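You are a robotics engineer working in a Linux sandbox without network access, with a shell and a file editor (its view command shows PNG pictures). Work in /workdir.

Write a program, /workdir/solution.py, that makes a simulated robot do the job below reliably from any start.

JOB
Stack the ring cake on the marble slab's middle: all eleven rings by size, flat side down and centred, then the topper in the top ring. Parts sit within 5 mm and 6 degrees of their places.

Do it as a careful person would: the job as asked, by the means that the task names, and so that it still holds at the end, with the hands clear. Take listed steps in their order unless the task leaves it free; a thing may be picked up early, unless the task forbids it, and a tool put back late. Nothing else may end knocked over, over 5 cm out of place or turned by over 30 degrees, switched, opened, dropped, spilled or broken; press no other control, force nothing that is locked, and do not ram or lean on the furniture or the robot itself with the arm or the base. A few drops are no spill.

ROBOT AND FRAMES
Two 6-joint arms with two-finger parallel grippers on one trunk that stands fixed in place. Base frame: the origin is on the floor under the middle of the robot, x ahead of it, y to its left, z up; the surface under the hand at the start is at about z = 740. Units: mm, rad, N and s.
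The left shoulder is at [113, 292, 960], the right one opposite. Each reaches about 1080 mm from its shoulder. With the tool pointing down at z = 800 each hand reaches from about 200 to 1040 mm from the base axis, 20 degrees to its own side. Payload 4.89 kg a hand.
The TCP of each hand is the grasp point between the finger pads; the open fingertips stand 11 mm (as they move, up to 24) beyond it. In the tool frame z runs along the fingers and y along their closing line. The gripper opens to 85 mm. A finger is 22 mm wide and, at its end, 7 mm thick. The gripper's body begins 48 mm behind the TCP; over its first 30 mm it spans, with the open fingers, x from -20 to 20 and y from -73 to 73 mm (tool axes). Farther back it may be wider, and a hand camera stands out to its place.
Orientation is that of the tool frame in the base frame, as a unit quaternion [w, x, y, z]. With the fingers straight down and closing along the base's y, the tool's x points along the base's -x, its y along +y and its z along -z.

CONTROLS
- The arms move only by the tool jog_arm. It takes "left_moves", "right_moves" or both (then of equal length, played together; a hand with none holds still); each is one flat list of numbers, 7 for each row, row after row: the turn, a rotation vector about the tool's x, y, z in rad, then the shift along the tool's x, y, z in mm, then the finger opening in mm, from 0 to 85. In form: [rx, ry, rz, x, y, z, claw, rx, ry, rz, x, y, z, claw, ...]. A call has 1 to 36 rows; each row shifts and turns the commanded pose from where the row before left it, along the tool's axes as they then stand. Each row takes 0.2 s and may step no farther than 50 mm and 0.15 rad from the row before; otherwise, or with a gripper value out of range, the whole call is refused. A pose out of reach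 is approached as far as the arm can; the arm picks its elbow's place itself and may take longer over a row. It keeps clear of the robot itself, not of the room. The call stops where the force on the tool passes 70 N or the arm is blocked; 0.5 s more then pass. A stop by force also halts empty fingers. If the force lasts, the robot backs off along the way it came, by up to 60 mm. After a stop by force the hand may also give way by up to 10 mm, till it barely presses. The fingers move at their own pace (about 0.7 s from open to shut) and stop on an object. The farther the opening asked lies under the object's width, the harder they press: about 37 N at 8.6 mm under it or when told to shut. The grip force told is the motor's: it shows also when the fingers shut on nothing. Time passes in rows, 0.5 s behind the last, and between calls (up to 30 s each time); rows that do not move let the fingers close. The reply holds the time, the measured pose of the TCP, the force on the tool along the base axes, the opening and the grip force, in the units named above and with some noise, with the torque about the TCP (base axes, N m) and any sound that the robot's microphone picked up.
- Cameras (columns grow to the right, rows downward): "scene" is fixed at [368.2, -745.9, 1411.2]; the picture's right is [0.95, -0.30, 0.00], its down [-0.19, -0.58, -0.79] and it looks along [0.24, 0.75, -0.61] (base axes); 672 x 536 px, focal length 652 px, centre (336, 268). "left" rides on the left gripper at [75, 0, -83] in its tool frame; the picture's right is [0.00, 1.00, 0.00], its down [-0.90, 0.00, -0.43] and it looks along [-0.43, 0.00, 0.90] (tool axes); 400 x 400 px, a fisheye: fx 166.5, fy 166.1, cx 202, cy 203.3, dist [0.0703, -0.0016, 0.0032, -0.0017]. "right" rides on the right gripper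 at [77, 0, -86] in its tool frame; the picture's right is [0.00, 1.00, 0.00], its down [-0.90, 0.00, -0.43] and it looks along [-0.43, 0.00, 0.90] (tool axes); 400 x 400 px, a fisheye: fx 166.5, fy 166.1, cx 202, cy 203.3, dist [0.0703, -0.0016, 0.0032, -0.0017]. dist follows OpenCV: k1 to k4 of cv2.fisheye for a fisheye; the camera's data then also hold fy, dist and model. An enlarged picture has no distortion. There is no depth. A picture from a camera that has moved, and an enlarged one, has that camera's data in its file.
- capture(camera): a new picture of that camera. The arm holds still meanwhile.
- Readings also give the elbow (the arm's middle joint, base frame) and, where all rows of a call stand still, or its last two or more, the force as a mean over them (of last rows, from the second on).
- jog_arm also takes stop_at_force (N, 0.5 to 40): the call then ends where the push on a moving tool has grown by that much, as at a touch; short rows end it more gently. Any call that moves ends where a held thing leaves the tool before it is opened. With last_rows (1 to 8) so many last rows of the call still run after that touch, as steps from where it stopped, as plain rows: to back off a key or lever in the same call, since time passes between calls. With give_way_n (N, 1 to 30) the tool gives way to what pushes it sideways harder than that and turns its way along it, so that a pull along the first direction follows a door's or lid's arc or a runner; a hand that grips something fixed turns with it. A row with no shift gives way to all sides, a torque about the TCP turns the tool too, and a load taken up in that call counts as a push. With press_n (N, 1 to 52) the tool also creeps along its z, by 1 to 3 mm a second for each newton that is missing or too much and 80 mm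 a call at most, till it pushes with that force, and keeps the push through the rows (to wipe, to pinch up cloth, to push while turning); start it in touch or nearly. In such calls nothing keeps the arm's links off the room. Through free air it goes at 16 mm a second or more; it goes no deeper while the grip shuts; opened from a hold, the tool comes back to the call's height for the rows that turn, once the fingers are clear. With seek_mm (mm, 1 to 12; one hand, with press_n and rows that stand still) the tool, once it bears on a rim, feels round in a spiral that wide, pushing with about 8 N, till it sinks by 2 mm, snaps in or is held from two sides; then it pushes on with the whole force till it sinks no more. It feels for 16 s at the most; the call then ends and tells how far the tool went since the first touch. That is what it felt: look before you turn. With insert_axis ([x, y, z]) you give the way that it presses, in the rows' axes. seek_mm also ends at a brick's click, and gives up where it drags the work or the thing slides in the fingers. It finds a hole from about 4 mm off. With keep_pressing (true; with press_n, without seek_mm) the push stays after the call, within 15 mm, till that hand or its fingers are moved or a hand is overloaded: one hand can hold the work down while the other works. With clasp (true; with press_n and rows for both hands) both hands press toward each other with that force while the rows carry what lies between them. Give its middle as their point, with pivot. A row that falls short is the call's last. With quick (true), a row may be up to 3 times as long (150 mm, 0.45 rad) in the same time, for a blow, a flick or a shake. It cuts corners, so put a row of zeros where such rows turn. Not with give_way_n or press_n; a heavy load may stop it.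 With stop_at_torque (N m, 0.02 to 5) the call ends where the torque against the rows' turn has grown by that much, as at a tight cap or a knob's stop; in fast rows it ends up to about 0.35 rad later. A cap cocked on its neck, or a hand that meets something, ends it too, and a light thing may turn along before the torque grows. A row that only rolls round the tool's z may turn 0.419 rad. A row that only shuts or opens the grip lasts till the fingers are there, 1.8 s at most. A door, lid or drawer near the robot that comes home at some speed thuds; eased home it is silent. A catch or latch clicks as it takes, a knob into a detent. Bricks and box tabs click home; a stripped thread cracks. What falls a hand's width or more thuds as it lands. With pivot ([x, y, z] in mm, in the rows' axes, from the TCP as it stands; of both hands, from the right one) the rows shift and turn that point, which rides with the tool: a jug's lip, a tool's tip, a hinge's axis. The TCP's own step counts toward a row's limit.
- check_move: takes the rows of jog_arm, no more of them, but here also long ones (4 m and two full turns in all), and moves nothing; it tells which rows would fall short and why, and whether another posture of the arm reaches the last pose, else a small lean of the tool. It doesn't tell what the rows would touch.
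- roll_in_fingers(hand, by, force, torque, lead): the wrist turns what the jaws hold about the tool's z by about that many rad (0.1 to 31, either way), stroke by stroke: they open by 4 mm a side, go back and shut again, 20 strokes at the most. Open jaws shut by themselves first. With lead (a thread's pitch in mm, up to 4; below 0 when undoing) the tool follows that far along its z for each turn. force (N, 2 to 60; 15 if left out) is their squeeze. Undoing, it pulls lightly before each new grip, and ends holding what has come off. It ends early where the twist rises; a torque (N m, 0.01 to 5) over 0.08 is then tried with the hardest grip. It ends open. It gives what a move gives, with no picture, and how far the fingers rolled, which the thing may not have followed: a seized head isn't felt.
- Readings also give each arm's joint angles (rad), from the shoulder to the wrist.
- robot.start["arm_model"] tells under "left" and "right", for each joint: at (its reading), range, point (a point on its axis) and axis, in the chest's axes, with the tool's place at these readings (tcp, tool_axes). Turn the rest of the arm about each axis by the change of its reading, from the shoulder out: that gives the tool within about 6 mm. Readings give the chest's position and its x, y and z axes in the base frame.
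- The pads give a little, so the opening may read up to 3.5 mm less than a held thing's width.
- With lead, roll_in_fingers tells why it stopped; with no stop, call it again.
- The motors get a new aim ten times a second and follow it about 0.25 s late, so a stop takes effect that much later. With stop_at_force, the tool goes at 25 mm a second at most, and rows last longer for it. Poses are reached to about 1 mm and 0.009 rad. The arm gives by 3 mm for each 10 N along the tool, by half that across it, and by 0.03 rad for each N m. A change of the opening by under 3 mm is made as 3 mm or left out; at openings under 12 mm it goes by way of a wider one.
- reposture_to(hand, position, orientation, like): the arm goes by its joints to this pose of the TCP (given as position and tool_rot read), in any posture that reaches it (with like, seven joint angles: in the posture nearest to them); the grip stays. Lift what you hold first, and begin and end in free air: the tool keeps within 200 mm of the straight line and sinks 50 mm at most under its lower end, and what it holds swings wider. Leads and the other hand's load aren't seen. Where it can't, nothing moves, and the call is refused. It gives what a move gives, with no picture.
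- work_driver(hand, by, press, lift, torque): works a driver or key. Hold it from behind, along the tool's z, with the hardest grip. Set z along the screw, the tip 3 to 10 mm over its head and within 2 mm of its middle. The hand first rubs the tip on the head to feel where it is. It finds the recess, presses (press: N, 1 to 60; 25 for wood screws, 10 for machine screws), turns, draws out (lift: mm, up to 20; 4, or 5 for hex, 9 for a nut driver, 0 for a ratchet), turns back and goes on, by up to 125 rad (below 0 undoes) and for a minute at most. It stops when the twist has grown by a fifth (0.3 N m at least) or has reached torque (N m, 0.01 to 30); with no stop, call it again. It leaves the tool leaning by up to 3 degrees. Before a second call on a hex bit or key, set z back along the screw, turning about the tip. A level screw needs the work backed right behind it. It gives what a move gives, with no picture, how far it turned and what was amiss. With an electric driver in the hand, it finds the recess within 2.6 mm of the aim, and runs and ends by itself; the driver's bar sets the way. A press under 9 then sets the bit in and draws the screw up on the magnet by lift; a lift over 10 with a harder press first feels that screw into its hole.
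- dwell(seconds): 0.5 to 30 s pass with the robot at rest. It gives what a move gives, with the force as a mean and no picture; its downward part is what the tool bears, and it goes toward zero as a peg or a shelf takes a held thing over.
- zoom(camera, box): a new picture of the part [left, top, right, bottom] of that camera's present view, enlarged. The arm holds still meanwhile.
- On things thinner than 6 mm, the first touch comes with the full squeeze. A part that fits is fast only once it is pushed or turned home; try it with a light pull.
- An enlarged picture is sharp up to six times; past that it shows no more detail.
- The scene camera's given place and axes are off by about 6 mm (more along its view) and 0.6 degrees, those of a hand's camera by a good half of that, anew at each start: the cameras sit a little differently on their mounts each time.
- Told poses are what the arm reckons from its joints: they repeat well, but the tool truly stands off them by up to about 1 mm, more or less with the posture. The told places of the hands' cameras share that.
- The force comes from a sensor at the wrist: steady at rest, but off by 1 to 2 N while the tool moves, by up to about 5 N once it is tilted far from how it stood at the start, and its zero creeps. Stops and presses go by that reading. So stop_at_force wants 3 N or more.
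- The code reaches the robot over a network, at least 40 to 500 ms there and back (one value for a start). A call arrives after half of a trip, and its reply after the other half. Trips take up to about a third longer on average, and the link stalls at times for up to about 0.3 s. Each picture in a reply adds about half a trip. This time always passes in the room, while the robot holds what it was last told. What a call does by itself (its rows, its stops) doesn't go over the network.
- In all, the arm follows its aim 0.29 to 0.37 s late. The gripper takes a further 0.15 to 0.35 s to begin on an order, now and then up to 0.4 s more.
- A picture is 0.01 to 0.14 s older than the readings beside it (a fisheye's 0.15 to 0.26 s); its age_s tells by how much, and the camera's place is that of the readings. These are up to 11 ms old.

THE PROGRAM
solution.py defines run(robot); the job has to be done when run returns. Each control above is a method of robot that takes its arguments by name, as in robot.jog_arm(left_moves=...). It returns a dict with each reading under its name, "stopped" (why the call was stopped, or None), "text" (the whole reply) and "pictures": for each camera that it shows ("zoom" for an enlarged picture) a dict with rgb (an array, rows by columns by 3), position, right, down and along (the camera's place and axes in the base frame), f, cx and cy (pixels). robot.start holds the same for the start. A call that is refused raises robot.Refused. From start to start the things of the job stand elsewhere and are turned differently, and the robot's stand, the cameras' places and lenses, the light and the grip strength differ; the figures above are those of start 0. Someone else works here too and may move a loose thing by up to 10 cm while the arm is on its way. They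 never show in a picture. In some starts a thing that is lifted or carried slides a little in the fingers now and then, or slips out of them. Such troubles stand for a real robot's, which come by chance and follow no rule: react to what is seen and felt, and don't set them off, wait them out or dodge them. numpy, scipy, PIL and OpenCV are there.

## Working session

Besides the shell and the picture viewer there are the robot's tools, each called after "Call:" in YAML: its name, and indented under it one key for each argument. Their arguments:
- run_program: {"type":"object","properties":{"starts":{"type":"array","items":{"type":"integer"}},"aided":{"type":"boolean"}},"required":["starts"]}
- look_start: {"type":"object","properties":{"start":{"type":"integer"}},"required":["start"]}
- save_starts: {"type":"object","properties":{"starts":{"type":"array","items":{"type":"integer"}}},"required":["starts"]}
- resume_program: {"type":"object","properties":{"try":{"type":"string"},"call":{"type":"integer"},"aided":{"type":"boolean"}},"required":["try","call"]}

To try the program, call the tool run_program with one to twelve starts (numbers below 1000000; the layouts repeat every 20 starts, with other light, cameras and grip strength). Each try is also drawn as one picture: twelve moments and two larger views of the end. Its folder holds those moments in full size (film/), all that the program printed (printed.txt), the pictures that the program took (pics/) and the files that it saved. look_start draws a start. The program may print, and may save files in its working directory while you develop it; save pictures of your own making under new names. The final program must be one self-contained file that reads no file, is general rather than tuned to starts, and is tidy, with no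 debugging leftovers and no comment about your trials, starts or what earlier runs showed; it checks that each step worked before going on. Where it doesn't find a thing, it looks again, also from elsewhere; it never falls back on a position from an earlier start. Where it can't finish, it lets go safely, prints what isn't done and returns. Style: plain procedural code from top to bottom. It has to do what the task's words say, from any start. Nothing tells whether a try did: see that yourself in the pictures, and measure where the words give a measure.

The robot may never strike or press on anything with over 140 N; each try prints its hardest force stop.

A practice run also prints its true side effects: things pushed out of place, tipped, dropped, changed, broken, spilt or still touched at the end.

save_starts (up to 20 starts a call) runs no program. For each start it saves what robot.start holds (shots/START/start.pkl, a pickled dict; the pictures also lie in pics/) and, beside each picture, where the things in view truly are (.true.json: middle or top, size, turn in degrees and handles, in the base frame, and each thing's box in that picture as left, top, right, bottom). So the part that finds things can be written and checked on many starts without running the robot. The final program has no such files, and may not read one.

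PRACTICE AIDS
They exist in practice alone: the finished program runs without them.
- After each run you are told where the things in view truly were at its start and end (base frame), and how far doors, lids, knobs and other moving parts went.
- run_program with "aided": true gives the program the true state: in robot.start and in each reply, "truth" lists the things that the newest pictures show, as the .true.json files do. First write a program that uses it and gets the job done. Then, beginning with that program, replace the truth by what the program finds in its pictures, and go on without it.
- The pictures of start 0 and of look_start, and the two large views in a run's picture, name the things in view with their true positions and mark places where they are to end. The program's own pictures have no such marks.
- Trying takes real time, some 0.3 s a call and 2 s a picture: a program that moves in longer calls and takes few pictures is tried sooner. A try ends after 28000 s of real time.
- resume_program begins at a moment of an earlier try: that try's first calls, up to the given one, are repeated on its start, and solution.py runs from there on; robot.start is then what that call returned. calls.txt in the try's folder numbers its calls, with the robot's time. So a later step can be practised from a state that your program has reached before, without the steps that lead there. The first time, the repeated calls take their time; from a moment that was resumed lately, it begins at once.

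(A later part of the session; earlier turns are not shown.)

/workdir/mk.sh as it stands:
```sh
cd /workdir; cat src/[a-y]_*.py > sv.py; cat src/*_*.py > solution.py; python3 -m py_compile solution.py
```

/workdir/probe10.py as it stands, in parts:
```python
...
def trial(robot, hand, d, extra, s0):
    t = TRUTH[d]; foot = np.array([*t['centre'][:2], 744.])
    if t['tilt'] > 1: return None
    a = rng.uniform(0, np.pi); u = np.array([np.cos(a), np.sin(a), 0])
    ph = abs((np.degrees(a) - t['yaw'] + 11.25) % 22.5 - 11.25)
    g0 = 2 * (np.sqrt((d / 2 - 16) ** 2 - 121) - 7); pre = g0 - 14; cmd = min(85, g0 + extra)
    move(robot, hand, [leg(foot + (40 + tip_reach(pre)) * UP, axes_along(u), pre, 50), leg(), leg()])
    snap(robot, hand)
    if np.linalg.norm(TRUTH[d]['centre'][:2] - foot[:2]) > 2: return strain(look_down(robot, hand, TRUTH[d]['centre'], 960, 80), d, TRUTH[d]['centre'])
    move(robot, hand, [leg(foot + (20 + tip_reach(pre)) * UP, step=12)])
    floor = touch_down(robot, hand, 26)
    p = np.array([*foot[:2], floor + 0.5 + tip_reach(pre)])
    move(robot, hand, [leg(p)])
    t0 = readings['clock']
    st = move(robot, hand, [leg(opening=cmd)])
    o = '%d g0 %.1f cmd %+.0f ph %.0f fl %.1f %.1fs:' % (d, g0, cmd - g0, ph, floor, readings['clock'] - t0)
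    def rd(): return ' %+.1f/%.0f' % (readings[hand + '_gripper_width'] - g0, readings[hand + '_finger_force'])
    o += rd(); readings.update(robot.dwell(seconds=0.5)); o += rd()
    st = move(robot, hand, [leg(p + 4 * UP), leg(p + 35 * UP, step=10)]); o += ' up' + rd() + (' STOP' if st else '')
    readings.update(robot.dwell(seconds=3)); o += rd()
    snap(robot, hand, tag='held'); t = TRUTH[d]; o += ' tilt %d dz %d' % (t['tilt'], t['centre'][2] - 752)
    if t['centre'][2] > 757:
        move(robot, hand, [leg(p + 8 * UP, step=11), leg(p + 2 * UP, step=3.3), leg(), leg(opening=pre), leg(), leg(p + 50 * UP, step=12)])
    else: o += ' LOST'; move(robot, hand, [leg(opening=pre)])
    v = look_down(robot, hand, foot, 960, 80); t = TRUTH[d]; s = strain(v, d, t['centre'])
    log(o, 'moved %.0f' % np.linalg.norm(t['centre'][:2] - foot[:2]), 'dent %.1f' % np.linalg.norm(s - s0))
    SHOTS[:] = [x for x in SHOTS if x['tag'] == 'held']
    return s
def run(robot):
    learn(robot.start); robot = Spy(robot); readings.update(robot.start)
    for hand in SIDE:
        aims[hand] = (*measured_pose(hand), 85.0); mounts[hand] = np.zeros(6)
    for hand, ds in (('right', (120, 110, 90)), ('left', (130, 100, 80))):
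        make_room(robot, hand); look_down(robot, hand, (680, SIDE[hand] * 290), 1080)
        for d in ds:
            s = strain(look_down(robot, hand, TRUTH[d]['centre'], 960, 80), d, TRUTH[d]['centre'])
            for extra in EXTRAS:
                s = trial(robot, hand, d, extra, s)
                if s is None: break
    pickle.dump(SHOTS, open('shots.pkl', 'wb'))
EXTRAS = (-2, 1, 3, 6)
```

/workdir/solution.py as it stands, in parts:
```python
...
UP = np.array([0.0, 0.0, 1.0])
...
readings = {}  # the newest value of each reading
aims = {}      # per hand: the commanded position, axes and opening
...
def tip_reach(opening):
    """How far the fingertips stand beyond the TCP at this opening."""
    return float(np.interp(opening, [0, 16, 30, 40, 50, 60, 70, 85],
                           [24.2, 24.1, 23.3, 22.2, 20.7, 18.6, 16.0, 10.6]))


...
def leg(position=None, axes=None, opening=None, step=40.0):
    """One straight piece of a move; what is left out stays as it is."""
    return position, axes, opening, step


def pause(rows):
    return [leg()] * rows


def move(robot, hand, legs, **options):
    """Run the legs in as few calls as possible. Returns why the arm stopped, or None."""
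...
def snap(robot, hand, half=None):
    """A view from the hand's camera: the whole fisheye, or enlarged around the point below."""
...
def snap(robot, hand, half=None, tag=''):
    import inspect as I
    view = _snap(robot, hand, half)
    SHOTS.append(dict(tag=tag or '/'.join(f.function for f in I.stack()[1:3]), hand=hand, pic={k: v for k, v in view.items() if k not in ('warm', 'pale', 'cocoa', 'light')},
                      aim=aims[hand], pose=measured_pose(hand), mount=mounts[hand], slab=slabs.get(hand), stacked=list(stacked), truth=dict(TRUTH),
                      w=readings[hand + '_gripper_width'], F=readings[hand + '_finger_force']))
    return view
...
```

View /workdir/pics/a.png

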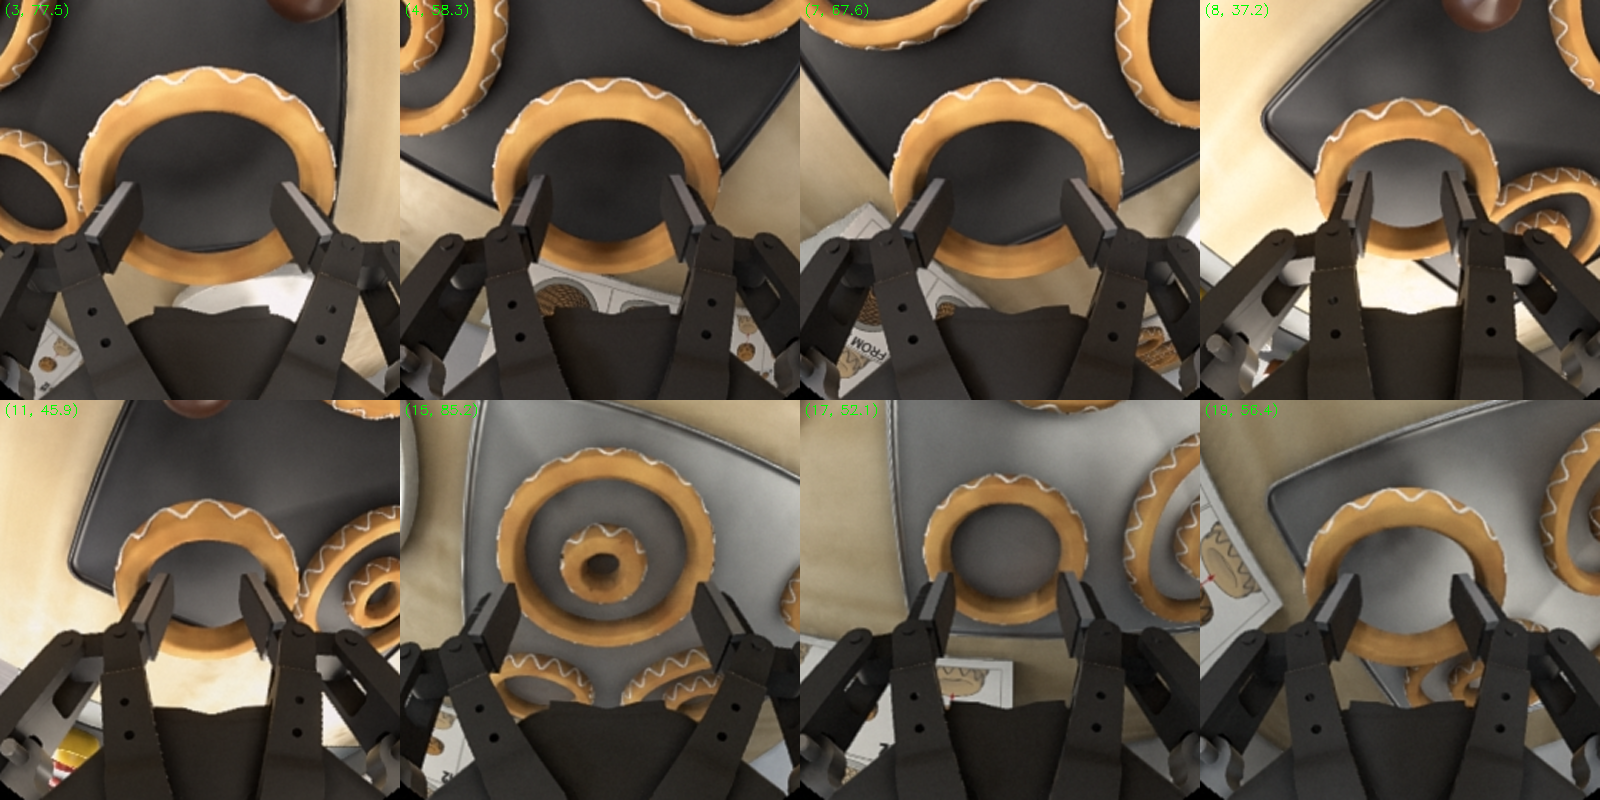

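```bash
cd /workdir; python3 - <<'E'
s=open('probe10.py').read()
a=s.index('    p = np.array([*foot[:2], floor + 0.5'); b=s.index("    if t['centre'][2] > 757")
s=s[:a]+'''    p0 = np.array([*foot[:2], floor + 0.5 + tip_reach(pre)]); p = np.array([*foot[:2], floor + 0.5 + tip_reach(g0 - 4)])
    st = move(robot, hand, [leg(p0), leg(opening=g0 - 4), leg(p), leg(), leg(opening=cmd), leg(p + 4 * UP), leg(p + 35 * UP, step=10), leg(), leg()])
    o = '%d cmd %+.0f ph %.0f fl %.1f:' % (d, cmd - g0, ph, floor)
    def rd():
        snap(robot, hand, tag='held'); t = TRUTH[d]
        return ' w%+.1f/%.0f tilt %d %s' % (readings[hand + '_gripper_width'] - g0, readings[hand + '_finger_force'], t['tilt'], (aims[hand][1].T @ (t['centre'] - aims[hand][0]) - [0, 0, p[2] - floor - 8]).round().astype(int))
    o += rd() + (' STOP' if st else '')
    if TRUTH[d]['centre'][2] > 757:
        q = p + 35 * UP
        st = move(robot, hand, [leg(q + (-25, 0, 0), step=25), leg(q + (25, 0, 0), step=25), leg(q + (0, 25, 0), step=25), leg(q + (0, -25, 0), step=25), leg(q, step=25), leg(q + 75 * UP, step=25), leg(q, step=25)] + pause(15))
        o += ' |' + rd() + (' STOP' if st else '')
    t = TRUTH[d]
'''+s[b:]
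s=s.replace('pre = g0 - 14','pre = max(0, g0 - 13)').replace('(-2, 1, 3, 6)','(2, 5, 8, 12)').replace("(130, 100, 80)","(130, 100, 80, 70)").replace("leg(p + 2 * UP, step=3.3), leg(), leg(opening=pre)","leg(p0 + 1.5 * UP, step=3.3), leg(), leg(opening=pre)").replace("leg(p + 8 * UP, step=11)","leg(p0 + 8 * UP, step=11)")
open('probe10.py','w').write(s)
E
sh mk.sh; cat probe10.py >> solution.py
```

```text
(no output)
```

Call:
run_program:
  starts: [2,4]
  aided: true

```text
start 2: the program ran to its end; ended at 648 s after 304 calls; force stops 0; side effects: none; picture: runs/031_start2/film.png
truly, at the start (base frame, mm): marble cake slab middle [599.0, -29.0, 749.0], turned -95.0 degrees; cake ring middle [742.0, 319.0, 752.0], turned 90.0 degrees; cake ring middle [748.0, -371.0, 752.0], turned 130.0 degrees; cake ring middle [619.0, 188.0, 752.0], turned 170.0 degrees; cake ring middle [618.0, -231.0, 752.0], turned -150.0 degrees; cake ring middle [764.0, -221.0, 752.0], turned -110.0 degrees; cake ring middle [767.0, 169.0, 752.0], turned -70.0 degrees; cake ring middle [613.0, -405.0, 752.0], turned -30.0 degrees; cake ring middle [597.0, 366.0, 752.0], turned -110.0 degrees; cake ring middle [742.0, 319.0, 752.0], turned 50.0 degrees; cake ring middle [748.0, -371.0, 752.0], turned 90.0 degrees; cake ring middle [619.0, 188.0, 752.0], turned 130.0 degrees; chocolate topper middle [563.0, -321.0, 765.0], turned 90.0 degrees; grey baking sheet middle [684.0, 258.0, 744.0], turned -90.0 degrees; black baking sheet middle [688.0, -305.0, 744.0], turned -90.0 degrees
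truly, at the end (base frame, mm): marble cake slab middle [599.0, -29.0, 749.0], turned -95.0 degrees; cake ring middle [742.0, 319.0, 752.0], turned 90.0 degrees; cake ring middle [748.0, -371.0, 752.0], turned 130.0 degrees; cake ring middle [616.0, 189.0, 752.0], turned 169.0 degrees; cake ring middle [620.0, -233.0, 752.0], turned -150.0 degrees; cake ring middle [765.0, -222.0, 752.0], turned -110.0 degrees; cake ring middle [769.0, 170.0, 752.0], turned -66.0 degrees; cake ring middle [617.0, -407.0, 752.0], turned -27.0 degrees; cake ring middle [597.0, 367.0, 752.0], turned -110.0 degrees; cake ring middle [742.0, 319.0, 752.0], turned 51.0 degrees; cake ring middle [748.0, -371.0, 752.0], turned 90.0 degrees; cake ring middle [619.0, 188.0, 752.0], turned 130.0 degrees; chocolate topper middle [563.0, -321.0, 765.0], turned 90.0 degrees; grey baking sheet middle [684.0, 258.0, 744.0], turned -90.0 degrees; black baking sheet middle [688.0, -305.0, 744.0], turned -90.0 degrees; ring cake leaflet middle [969.0, -27.0, 873.0], turned -89.0 degrees

start 4: the program ran to its end; ended at 656 s after 308 calls; force stops 0; side effects: none; picture: runs/031_start4/film.png
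truly, at the start (base frame, mm): marble cake slab middle [549.0, 81.0, 749.0], turned -100.0 degrees; cake ring middle [700.0, 439.0, 752.0], turned 90.0 degrees; cake ring middle [698.0, -271.0, 752.0], turned 130.0 degrees; cake ring middle [576.0, 309.0, 752.0], turned 170.0 degrees; cake ring middle [568.0, -131.0, 752.0], turned -150.0 degrees; cake ring middle [714.0, -121.0, 752.0], turned -110.0 degrees; cake ring middle [723.0, 289.0, 752.0], turned -70.0 degrees; cake ring middle [563.0, -305.0, 752.0], turned -30.0 degrees; cake ring middle [552.0, 495.0, 752.0], turned -11.0 degrees; cake ring middle [700.0, 439.0, 752.0], turned 50.0 degrees; cake ring middle [698.0, -271.0, 752.0], turned 90.0 degrees; cake ring middle [576.0, 309.0, 752.0], turned 130.0 degrees; chocolate topper middle [513.0, -221.0, 765.0], turned 90.0 degrees; black baking sheet middle [638.0, -205.0, 744.0], turned -90.0 degrees; grey baking sheet middle [642.0, 379.0, 744.0], turned -90.0 degrees
truly, at the end (base frame, mm): marble cake slab middle [549.0, 81.0, 749.0], turned -100.0 degrees; cake ring middle [700.0, 439.0, 752.0], turned 90.0 degrees; cake ring middle [698.0, -271.0, 752.0], turned 130.0 degrees; cake ring middle [576.0, 308.0, 752.0], turned 169.0 degrees; cake ring middle [565.0, -132.0, 752.0], turned -151.0 degrees; cake ring middle [714.0, -142.0, 752.0], turned -112.0 degrees; cake ring middle [724.0, 287.0, 752.0], turned -74.0 degrees; cake ring middle [563.0, -304.0, 752.0], turned -32.0 degrees; cake ring middle [553.0, 494.0, 752.0], turned -10.0 degrees; cake ring middle [701.0, 437.0, 752.0], turned 50.0 degrees; cake ring middle [698.0, -271.0, 752.0], turned 90.0 degrees; cake ring middle [576.0, 309.0, 752.0], turned 130.0 degrees; chocolate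 topper middle [513.0, -221.0, 765.0], turned 90.0 degrees; grey baking sheet middle [642.0, 379.0, 744.0], turned -90.0 degrees; black baking sheet middle [638.0, -205.0, 744.0], turned -90.0 degrees; yellow prep bowl middle [546.0, -663.0, 764.0], turned 90.0 degrees
```

```bash
cd /workdir; cat runs/031_start*/log.txt
```

```text
120 cmd +2 ph 5 fl 743.5: w+2.0/0 tilt 0 [ 0  0 35] LOST moved 0 dent 0.0
120 cmd +5 ph 11 fl 743.6: w+6.0/0 tilt 0 [0 0 0] | w+6.0/0 tilt 0 [0 0 0] moved 0 dent 0.1
120 cmd +8 ph 4 fl 743.4: w+8.5/0 tilt 0 [ 0 -1 -1] | w+8.5/0 tilt 0 [ 0 -1  0] moved 1 dent 0.1
120 cmd +12 ph 2 fl 743.4: w+11.3/0 tilt 0 [-1  0 34] LOST moved 1 dent 0.1
110 cmd +2 ph 5 fl 743.4: w+2.4/0 tilt 0 [-1 -1 34] LOST moved 1 dent 0.0
110 cmd +5 ph 11 fl 743.5: w+4.9/0 tilt 0 [ 1 -1 34] LOST moved 1 dent 0.1
110 cmd +8 ph 8 fl 743.3: w+8.3/0 tilt 0 [-1  1 34] LOST moved 1 dent 0.1
110 cmd +12 ph 11 fl 743.3: w+12.0/0 tilt 0 [ 0  0 34] LOST moved 0 dent 0.1
90 cmd +2 ph 9 fl 743.5: w+2.2/0 tilt 0 [-1  0  1] | w+2.2/0 tilt 0 [-1  0  1] moved 0 dent 0.1
90 cmd +5 ph 7 fl 743.5: w+5.6/0 tilt 0 [0 0 0] | w+5.6/0 tilt 0 [0 0 0] moved 0 dent 0.1
90 cmd +8 ph 1 fl 743.4: w+8.7/0 tilt 0 [ 0  0 -1] | w+8.7/0 tilt 0 [-1 -1 -1] moved 1 dent 0.1
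90 cmd +12 ph 4 fl 743.6: w+13.0/0 tilt 0 [0 0 1] | w+11.8/0 tilt 0 [-2  2 35] LOST moved 3 dent 0.1
130 cmd +2 ph 5 fl 744.0: w+2.2/0 tilt 0 [ 1  0 35] LOST moved 1 dent 0.0
130 cmd +4 ph 6 fl 744.3: w+3.7/0 tilt 0 [ 0  1 35] LOST moved 1 dent 0.1
130 cmd +4 ph 11 fl 744.1: w+3.7/0 tilt 0 [ 0  1 35] LOST moved 1 dent 0.0
130 cmd +4 ph 11 fl 743.9: w+3.7/0 tilt 0 [ 0  0 35] LOST moved 0 dent 0.0
100 cmd +2 ph 1 fl 744.2: w+2.4/0 tilt 0 [0 0 2] | w+2.4/0 tilt 0 [0 0 2] moved 0 dent 0.2
100 cmd +5 ph 8 fl 744.2: w+4.9/0 tilt 0 [-1  1 35] LOST moved 1 dent 0.1
100 cmd +8 ph 2 fl 744.0: w+7.7/0 tilt 0 [-1  0  1] | w+7.7/0 tilt 0 [-1  0  1] moved 1 dent 0.1
100 cmd +12 ph 6 fl 744.2: w+11.4/0 tilt 0 [-1  0 35] LOST moved 1 dent 0.1
80 cmd +2 ph 11 fl 743.8: w+1.7/0 tilt 0 [0 0 1] | w+1.7/0 tilt 0 [-1  1  1] moved 1 dent 0.3
80 cmd +5 ph 4 fl 744.0: w+5.4/0 tilt 0 [0 0 1] | w+5.4/0 tilt 0 [-1  1  1] moved 0 dent 0.1
80 cmd +8 ph 4 fl 743.8: w+8.5/0 tilt 0 [0 1 0] | w+8.5/0 tilt 0 [0 0 0] moved 0 dent 0.5
80 cmd +12 ph 7 fl 743.8: w+9.4/0 tilt 0 [1 0 1] | w+9.4/0 tilt 0 [0 0 1] moved 0 dent 0.2
70 cmd +2 ph 1 fl 743.6: w+1.3/0 tilt 0 [0 0 1] | w+1.3/0 tilt 0 [0 0 1] moved 0 dent 0.1
70 cmd +5 ph 10 fl 743.7: w+5.0/0 tilt 0 [0 1 0] | w+5.0/0 tilt 0 [0 1 0] moved 0 dent 0.0
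70 cmd +8 ph 6 fl 743.7: w+8.7/0 tilt 0 [1 1 1] | w+8.7/0 tilt 0 [0 0 0] moved 0 dent 0.1
70 cmd +12 ph 7 fl 743.6: w+11.5/0 tilt 0 [0 1 1] | w+11.5/0 tilt 0 [0 1 0] moved 0 dent 0.1
120 cmd +2 ph 9 fl 744.5: w+1.9/0 tilt 0 [ 0 -1 36] LOST moved 1 dent 0.1
120 cmd +5 ph 5 fl 744.3: w+5.2/0 tilt 0 [ 0 -1 35] LOST moved 1 dent 0.2
120 cmd +8 ph 2 fl 744.4: w+8.8/0 tilt 1 [ 0  1 -1] | w+8.8/0 tilt 1 [ 0  0 -1] moved 1 dent 0.1
120 cmd +12 ph 8 fl 744.5: w+10.0/0 tilt 0 [ 0  0 36] LOST moved 0 dent 0.1
110 cmd +2 ph 10 fl 744.5: w+1.5/0 tilt 0 [0 0 1] | w+1.5/0 tilt 0 [ 0 -1  1] moved 0 dent 0.0
110 cmd +5 ph 6 fl 744.5: w+5.2/0 tilt 0 [0 0 1] | w+5.2/0 tilt 0 [-1  0  0] moved 1 dent 0.1
110 cmd +8 ph 2 fl 744.2: w+8.9/0 tilt 0 [ 0 -1  0] | w+8.9/0 tilt 0 [ 0 -1  0] moved 1 dent 0.1
110 cmd +12 ph 2 fl 744.4: w+13.5/0 tilt 2 [ 0  0 -2] | w+12.1/0 tilt 0 [-22   0  35] LOST moved 22 dent 0.1
90 cmd +2 ph 9 fl 744.5: w+1.9/0 tilt 0 [0 0 2] | w+1.9/0 tilt 0 [0 0 2] moved 0 dent 0.1
90 cmd +5 ph 11 fl 744.2: w+5.2/0 tilt 0 [0 1 0] | w+5.2/0 tilt 0 [0 0 1] moved 1 dent 0.1
90 cmd +8 ph 2 fl 744.4: w+8.6/0 tilt 0 [0 0 1] | w+8.6/0 tilt 0 [ 0 -1  1] moved 0 dent 0.1
90 cmd +12 ph 7 fl 744.5: w+13.2/0 tilt 0 [0 0 1] | w+13.2/0 tilt 0 [0 0 1] moved 0 dent 0.2
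130 cmd +2 ph 3 fl 744.2: w+1.8/0 tilt 0 [ 0  0 35] LOST moved 0 dent 0.0
130 cmd +4 ph 0 fl 744.1: w+3.6/0 tilt 0 [ 0  0 35] LOST moved 0 dent 0.0
130 cmd +4 ph 5 fl 744.2: w+3.6/0 tilt 0 [-1  0 35] LOST moved 1 dent 0.0
130 cmd +4 ph 4 fl 744.0: w+3.6/0 tilt 0 [ 0  0 35] LOST moved 0 dent 0.0
100 cmd +2 ph 8 fl 744.1: w+2.1/0 tilt 0 [-1 -1  1] | w+2.1/0 tilt 0 [-1 -1  0] moved 1 dent 0.1
100 cmd +5 ph 9 fl 743.9: w+4.9/0 tilt 0 [ 0  0 35] LOST moved 0 dent 0.1
100 cmd +8 ph 9 fl 744.1: w+8.8/0 tilt 0 [0 1 0] | w+8.8/0 tilt 0 [-1 -1  0] moved 1 dent 0.1
100 cmd +12 ph 8 fl 743.8: w+13.4/0 tilt 0 [ 0 -1 -1] | w+13.4/0 tilt 0 [ 0  0 -1] moved 0 dent 0.1
80 cmd +2 ph 10 fl 743.8: w+1.7/0 tilt 0 [0 0 0] | w+1.7/0 tilt 0 [0 0 0] moved 0 dent 0.2
80 cmd +5 ph 7 fl 744.1: w+5.8/0 tilt 0 [1 0 0] | w+5.8/0 tilt 0 [0 0 0] moved 0 dent 0.2
80 cmd +8 ph 0 fl 744.0: w+8.6/0 tilt 0 [ 1 -1  1] | w+8.6/0 tilt 0 [0 0 1] moved 1 dent 0.2
80 cmd +12 ph 0 fl 743.8: w+13.4/0 tilt 1 [ 1 -1  0] | w+13.4/0 tilt 1 [ 0  0 -1] moved 1 dent 0.1
70 cmd +2 ph 4 fl 743.6: w+1.4/0 tilt 0 [-1 -1 35] LOST moved 1 dent 0.2
70 cmd +5 ph 11 fl 743.6: w+5.1/0 tilt 0 [-1  0 35] LOST moved 1 dent 0.3
70 cmd +8 ph 6 fl 743.7: w+8.3/0 tilt 0 [0 0 1] | w+8.3/0 tilt 0 [1 0 1] moved 0 dent 0.0
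70 cmd +12 ph 2 fl 743.7: w+11.8/0 tilt 0 [0 0 0] | w+11.8/0 tilt 0 [0 0 0] moved 0 dent 0.1
```

```bash
cd /workdir && ls && cat mk.sh && cat src/a_head.py src/b_move.py
```

```text
__pycache__
base.py
dev.py
dv.py
lib.py
mk.sh
pics
probe1.py
probe10.py
probe2.py
probe3.py
probe4.py
probe5.py
probe6.py
probe7.py
probe8.py
probe9.py
probe_common.py
runs
sheet.py
shots
solution.py
src
st.py
st9.py
start0
sv.py
t1.py
t2.py
t3.py
t4.py
t5.py
t6.py
t7.py
t8.py
t9.py
vis.py
cd /workdir; cat src/[a-y]_*.py > sv.py; cat src/*_*.py > solution.py; python3 -m py_compile solution.py
"""Stack the ring cake on the middle of the marble slab, then set the topper in the top ring."""
import cv2
import numpy as np
from scipy.optimize import least_squares
from scipy.spatial.transform import Rotation

# Sizes and heights in mm. A ring is named by its outer diameter.
RINGS = (150, 140, 130, 120, 110, 100, 90, 80, 70, 60, 50)
TOPPER = 36
WALL = 16.0
RING_HEIGHT = 16.0
PEG = 12.0
SHEET_FLOOR = 744.0
SLAB_TOP = 758.0
SLAB_RADIUS = 90.0

# An outline is (heights, radii, side): side is 1 for an outer face and -1 for a hole.
SLAB_OUTLINE = (np.array([-16.0, -1.0]), np.array([SLAB_RADIUS, SLAB_RADIUS]), 1)

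SIDE = {"left": 1.0, "right": -1.0}
UP = np.array([0.0, 0.0, 1.0])
LEVEL = np.eye(3)
CAMERA_IN_TOOL = np.array([76.0, 0.0, -85.0])
PIXEL_BELOW_CAMERA = (202, 129)

readings = {}  # the newest value of each reading
aims = {}      # per hand: the commanded position, axes and opening
mounts = {}    # per hand: shift and turn of its camera against the told mount
slabs = {}     # per hand: the middle of the slab's top as that arm reckons it
stacked = []   # the parts that sit on the slab, from the bottom up
surveys = {}   # per hand: its newest wide view of the table

# ---------------------------------------------------------------- moving

def turn(vector):
    return Rotation.from_rotvec(vector).as_matrix()


def pointing_down(yaw=0.0):
    return turn(yaw * UP) @ np.diag([-1.0, 1.0, -1.0])


def measured_pose(hand):
    w, x, y, z = readings[hand + "_tool_rot"]
    position = np.array(readings[hand + "_position"], float)
    return position, Rotation.from_quat([x, y, z, w]).as_matrix()


def tip_reach(opening):
    """How far the fingertips stand beyond the TCP at this opening."""
    return float(np.interp(opening, [0, 16, 30, 40, 50, 60, 70, 85],
                           [24.2, 24.1, 23.3, 22.2, 20.7, 18.6, 16.0, 10.6]))


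def is_holding(hand):
    return readings[hand + "_finger_force"] > 1


def leg(position=None, axes=None, opening=None, step=40.0):
    """One straight piece of a move; what is left out stays as it is."""
    return position, axes, opening, step


def pause(rows):
    return [leg()] * rows


def move(robot, hand, legs, **options):
    """Run the legs in as few calls as possible. Returns why the arm stopped, or None."""
    position, axes, opening = aims[hand]
    rows = []
    for goal, goal_axes, goal_opening, step in legs:
        goal = position if goal is None else np.array(goal, float)
        goal_axes = axes if goal_axes is None else goal_axes
        opening = opening if goal_opening is None else goal_opening
        spin = Rotation.from_matrix(axes.T @ goal_axes).as_rotvec()
        count = int(np.ceil(max(1, np.linalg.norm(goal - position) / step - 1e-6,
                                np.linalg.norm(spin) / 0.14)))
        for _ in range(count):
            shift = axes.T @ (goal - position) / count
            rows.append([float(v) for v in (*(spin / count), *shift, opening)])
            axes = axes @ turn(spin / count)
        position, axes = goal, goal_axes
    for first in range(0, len(rows), 36):
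        batch = rows[first:first + 36]
        readings.update(robot.jog_arm(**{hand + "_moves": sum(batch, [])}, **options))
        if readings["stopped"]:
            aims[hand] = (*measured_pose(hand), batch[-1][6])
            return readings["stopped"]
    aims[hand] = (position, axes, opening)
    if np.linalg.norm(measured_pose(hand)[0] - position) > 5:
        aims[hand] = (*measured_pose(hand), opening)
        return "the pose was not reached"
    return None


def stack_top():
    return SLAB_TOP + RING_HEIGHT * len(stacked) + (15 if TOPPER in stacked else 0)


def way_to(hand, goal, axes, opening=None):
    """Legs that take an empty hand to the goal over the top of the stack."""
    start = aims[hand][0]
    height = max(stack_top() + 70, min(start[2], goal[2]))
    return [leg([*start[:2], max(start[2], height)]),
            leg([*goal[:2], max(goal[2], height)], axes, opening),
            leg(goal)]


def park(robot, hand):
    goal = np.array([450, SIDE[hand] * 380, max(1000, stack_top() + 70)])
    if np.linalg.norm(aims[hand][0] - goal) > 50:
        move(robot, hand, way_to(hand, goal, pointing_down()))


def make_room(robot, hand):
    park(robot, "left" if hand == "right" else "right")


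def touch_down(robot, hand, depth):
    """Lower the fingertips slowly. Returns the height at which they touched, or None."""
    position, _, opening = aims[hand]
    if not move(robot, hand, [leg(position - depth * UP, step=2)], stop_at_force=4):
        return None
    return aims[hand][0][2] - tip_reach(opening)
```

```bash
cd /workdir && cat src/c_see.py
```

```text
# ---------------------------------------------------------------- seeing

def view_of(picture, hand):
    """A picture with the colour measures that tell cake and chocolate from the rest."""
    view = dict(picture, hand=hand)
    rgb = cv2.GaussianBlur(np.asarray(picture["rgb"], np.float32), (0, 0), 0.7)
    red, green, blue = cv2.split(rgb)
    total = red + green + blue + 30
    view["warm"] = (red - blue) / total
    view["pale"] = -view["warm"]
    view["cocoa"] = 2 * (red - 2 * green + blue) / total
    view["light"] = np.log(total)
    return view


def snap(robot, hand, half=None):
    """A view from the hand's camera: the whole fisheye, or enlarged around the point below."""
    if half is None:
        return view_of(robot.capture(camera=hand)["pictures"][hand], hand)
    u, v = PIXEL_BELOW_CAMERA
    reply = robot.zoom(camera=hand, box=[u - half, v - half, u + half, v + half])
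    return view_of(reply["pictures"]["zoom"], hand)


def look_down(robot, hand, spot, height, half=None, yaw=0.0):
    """Bring the camera to this height straight over a spot and take a view."""
    axes = pointing_down(yaw)
    goal = np.array([*spot[:2], height]) - axes @ CAMERA_IN_TOOL
    move(robot, hand, way_to(hand, goal, axes, None if is_holding(hand) else 85) + pause(3))
    return snap(robot, hand, half)


def camera_pose(view, mount=None):
    mount = mounts[view["hand"]] if mount is None else mount
    axes = np.stack([view["right"], view["down"], view["along"]], 1)
    return np.asarray(view["position"], float) + axes @ mount[:3], axes @ turn(mount[3:])


def sample(view, measure, points):
    """A colour measure at points given in the camera's frame; NaN outside the picture."""
    x, y, z = np.moveaxis(points, -1, 0)
    if view.get("dist") is not None:
        radius = np.hypot(x, y) + 1e-9
        angle = np.arctan2(radius, z)
        bent = angle * np.polyval([*view["dist"][::-1], 1], angle ** 2)
        scale = np.where(angle < 1.3, bent / radius, 1e3)
    else:
        scale = 1 / np.maximum(z, 1e-3)
    u = view["cx"] - 0.5 + view["f"] * scale * x
    v = view["cy"] - 0.5 + (view.get("fy") or view["f"]) * scale * y
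    return cv2.remap(view[measure], u.astype(np.float32), v.astype(np.float32),
                     cv2.INTER_LINEAR, borderValue=float("nan"))


def circles(view, measure, height, rims, least_step):
    """The best places, as (score, x, y), for concentric rims (radius, side) at this height.

    The score is the share of the rims across which the measure falls toward their side.
    """
    cell = 1.5
    eye, axes = camera_pose(view)
    steps = np.arange(-200, 201) * cell
    x, y = np.meshgrid(eye[0] + steps, eye[1] + steps)
    plan = sample(view, measure, (np.dstack([x, y, np.full_like(x, height)]) - eye) @ axes)
    plan = cv2.GaussianBlur(plan, (0, 0), 1.0)
    slope = np.nan_to_num(np.gradient(plan)[::-1])
    slope /= np.maximum(cv2.dilate(np.hypot(*slope), np.ones((7, 7))), least_step / 5)
    span = int(max(radius for radius, _ in rims) / cell) + 4
    offset = np.array(np.meshgrid(*[np.arange(-span, span + 1) * cell] * 2))
    distance = np.hypot(*offset) + 1e-6
    kernel = np.zeros_like(offset)
    for radius, side in rims:
        band = np.exp(-0.5 * ((distance - radius) / 1.2) ** 2)
        kernel -= side * band / band.sum() * offset / distance / len(rims)
    score = sum(cv2.filter2D(s.astype(np.float32), -1, k.astype(np.float32),
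                             borderType=cv2.BORDER_CONSTANT) for s, k in zip(slope, kernel))
    found = []
    for _ in range(4):
        best = np.unravel_index(score.argmax(), score.shape)
        found.append((float(score[best]), x[best], y[best]))
        score[np.hypot(x - x[best], y - y[best]) < 20] = -1
    return found


def outlines(size):
    """The outlines of a part, with heights counted from its foot."""
    if size == TOPPER:
        return [(np.array([13.0, 18.0, 24.0]), np.array([17.0, 18.0, 16.5]), 1)]
    heights, inset = np.array([0.0, 6.0, 12.0, 16.0]), np.array([0.0, 0.4, 1.5, 3.5])
    return [(heights, size / 2 - inset, 1), (heights, size / 2 - WALL + inset, -1)]


def candidates(view, size):
    if size == TOPPER:
        return circles(view, "cocoa", SHEET_FLOOR + 18, [(TOPPER / 2, 1)], 0.1)
    rims = [(size / 2, 1), (size / 2 - WALL, -1)]
    return circles(view, "warm", SHEET_FLOOR + 8, rims, 0.1)


def trace(view, measure, origin, frame, outline, reach, least_step, mount=None):
    """Rays, in the camera's frame, to the strongest edge near an outline on each of 120 spokes."""
    eye, axes = camera_pose(view, mount)
    local_eye = np.linalg.solve(frame, eye - origin)
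    angles = np.arange(120) * 2 * np.pi / 120
    spokes = np.stack([np.cos(angles), np.sin(angles), 0 * angles], 1)
    heights, radii, side = outline
    gain = local_eye[2] / (local_eye[2] - heights)
    centres = local_eye[:2] * (1 - gain[:, None])
    along = spokes[:, :2] @ centres.T
    cuts = along + np.sqrt(np.maximum(along ** 2 - (centres ** 2).sum(1) + (radii * gain) ** 2, 0))
    expected = side * np.max(side * cuts, 1)

    def rays_at(offsets):
        points = spokes[:, None] * (expected[:, None] + side * offsets)[..., None]
        return (points @ frame.T + origin - eye) @ axes

    pitch, width = 0.25, 6
    offsets = np.arange(-reach - 1.5, reach + 1.6, pitch)
    sums = np.pad(np.cumsum(sample(view, measure, rays_at(offsets)), 1), ((0, 0), (1, 0)))
    drop = (2 * sums[:, width:-width] - sums[:, :-2 * width] - sums[:, 2 * width:]) / width
    in_view = np.isfinite(drop).all(1)
    drop = np.nan_to_num(drop)
    best = drop.argmax(1)
    inside = (best > 0) & (best < drop.shape[1] - 1)
    best = np.clip(best, 1, drop.shape[1] - 2)
    before, peak, after = (drop[np.arange(120), best + k] for k in (-1, 0, 1))
    fine = np.clip(0.5 * (before - after) / np.minimum(before - 2 * peak + after, -1e-9), -1, 1)
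    rays = rays_at((offsets[0] + (best + fine + width - 0.5) * pitch)[:, None])[:, 0]
    return rays[in_view & inside & (peak > least_step)]


def misses(view, rays, origin, frame, outline, mount=None):
    """By how many mm each ray passes clear of an outline."""
    eye, axes = camera_pose(view, mount)
    to_local = np.linalg.inv(frame)
    eye, rays = to_local @ (eye - origin), rays @ (to_local @ axes).T
    heights, radii, side = outline
    run_out = (heights - eye[2]) / rays[:, 2:]
    distance = np.hypot(eye[0] + run_out * rays[:, :1], eye[1] + run_out * rays[:, 1:2])
    return np.min(side * (distance - radii), 1)


def fit(views, measure, shape, guess, slack, reaches, least_step):
    """Fit shape(values) -> (origin, frame, outlines, mount) to the edges in the views.

    Each value may stray from its guess by about its slack. Returns the values and the share of
    the outlines that the edges bear out.
    """
    guess, slack = np.array(guess, float), np.array(slack, float)
    values = guess

    def errors(trial):
        origin, frame, lines, mount = shape(trial)
        return np.concatenate([misses(view, rays, origin, frame, lines[k], mount)
                               for view, k, rays in edges])

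    def softened(trial, scale):
        miss = errors(trial)
        miss = np.sign(miss) * scale * np.sqrt(np.log1p((miss / scale) ** 2))
        return np.concatenate([miss, (trial - guess) / slack])

    for reach in reaches:
        origin, frame, lines, mount = shape(values)
        edges = [(view, k, trace(view, measure, origin, frame, line, reach, least_step, mount))
                 for view in views for k, line in enumerate(lines)]
        values = least_squares(softened, values, args=(max(0.6, reach / 6),), x_scale=slack,
                               max_nfev=40).x
    return values, np.sum(np.abs(errors(values)) < 1.5) / (120 * len(edges))


def fit_slab(view, guess, reaches=(8, 3, 2.5)):
    def shape(values):
        return np.array([*values, guess[2]]), LEVEL, [SLAB_OUTLINE], None
    values, share = fit([view], "pale", shape, guess[:2], [30, 30], reaches, 0.015)
    return np.array([*values, guess[2]]), share


def fit_part(view, size, guess, reaches=(9, 6, 3, 2)):
    """The foot of a part that lies flat, how much wider it looks, and the share seen."""
    def shape(values):
        x, y, wider, blur = values
        lines = [(h, radii + wider / 2 + side * blur, side) for h, radii, side in outlines(size)]
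        return np.array([x, y, guess[2]]), LEVEL, lines, None
    measure = "cocoa" if size == TOPPER else "warm"
    values, share = fit([view], measure, shape, [*guess[:2], 0, 0], [30, 30, 5, 2], reaches, 0.03)
    return np.array([*values[:2], guess[2]]), values[2], share



def fit_hole(view, size, guess):
    """The foot of the stack's top ring, from the slab that shows through it, and the share seen."""
    heights, radii, side = outlines(size)[1]

    def shape(values):
        return np.array([*values[:2], guess[2]]), LEVEL, [(heights, radii + values[2], side)], None
    values, share = fit([view], "warm", shape, [*guess[:2], 0], [30, 30, 0.3],
                        (min(14, radii[0] - 2), 6, 3, 2), 0.03)
    return np.array([*values[:2], guess[2]]), share


def fit_droop(view, size, held):
    """By how many rad a ring that is pinched by its wall hangs askew, and the share seen."""
    position, axes = measured_pose(view["hand"])
    half_height = RING_HEIGHT / 2 * UP

    def shape(values):
        droop, roll, slide, squash, blur = values
        frame = turn([droop, roll, 0]) @ np.diag([1, squash, -1])
        foot = [slide, 0, held[2]] - half_height + frame @ ([0, held[1], 0] - half_height)
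        lines = [(h, radii + side * blur, side) for h, radii, side in outlines(size)]
        return position + axes @ foot, axes @ frame, lines, None
    fits = [fit([view], "warm", shape, [np.sign(held[1]) * droop, 0, 0, 0.8, 0],
                [0.2, 0.05, 1.5, 0.1, 0.5], (12, 8, 4, 2.5), 0.03) for droop in (0.0, 0.25)]
    values, share = max(fits, key=lambda result: result[1])
    log('  droop', [('%.2f %.2f %.1f %.2f %.1f' % tuple(v), '%.2f' % sh) for v, sh in fits])
    return np.hypot(*values[:2]), share
```

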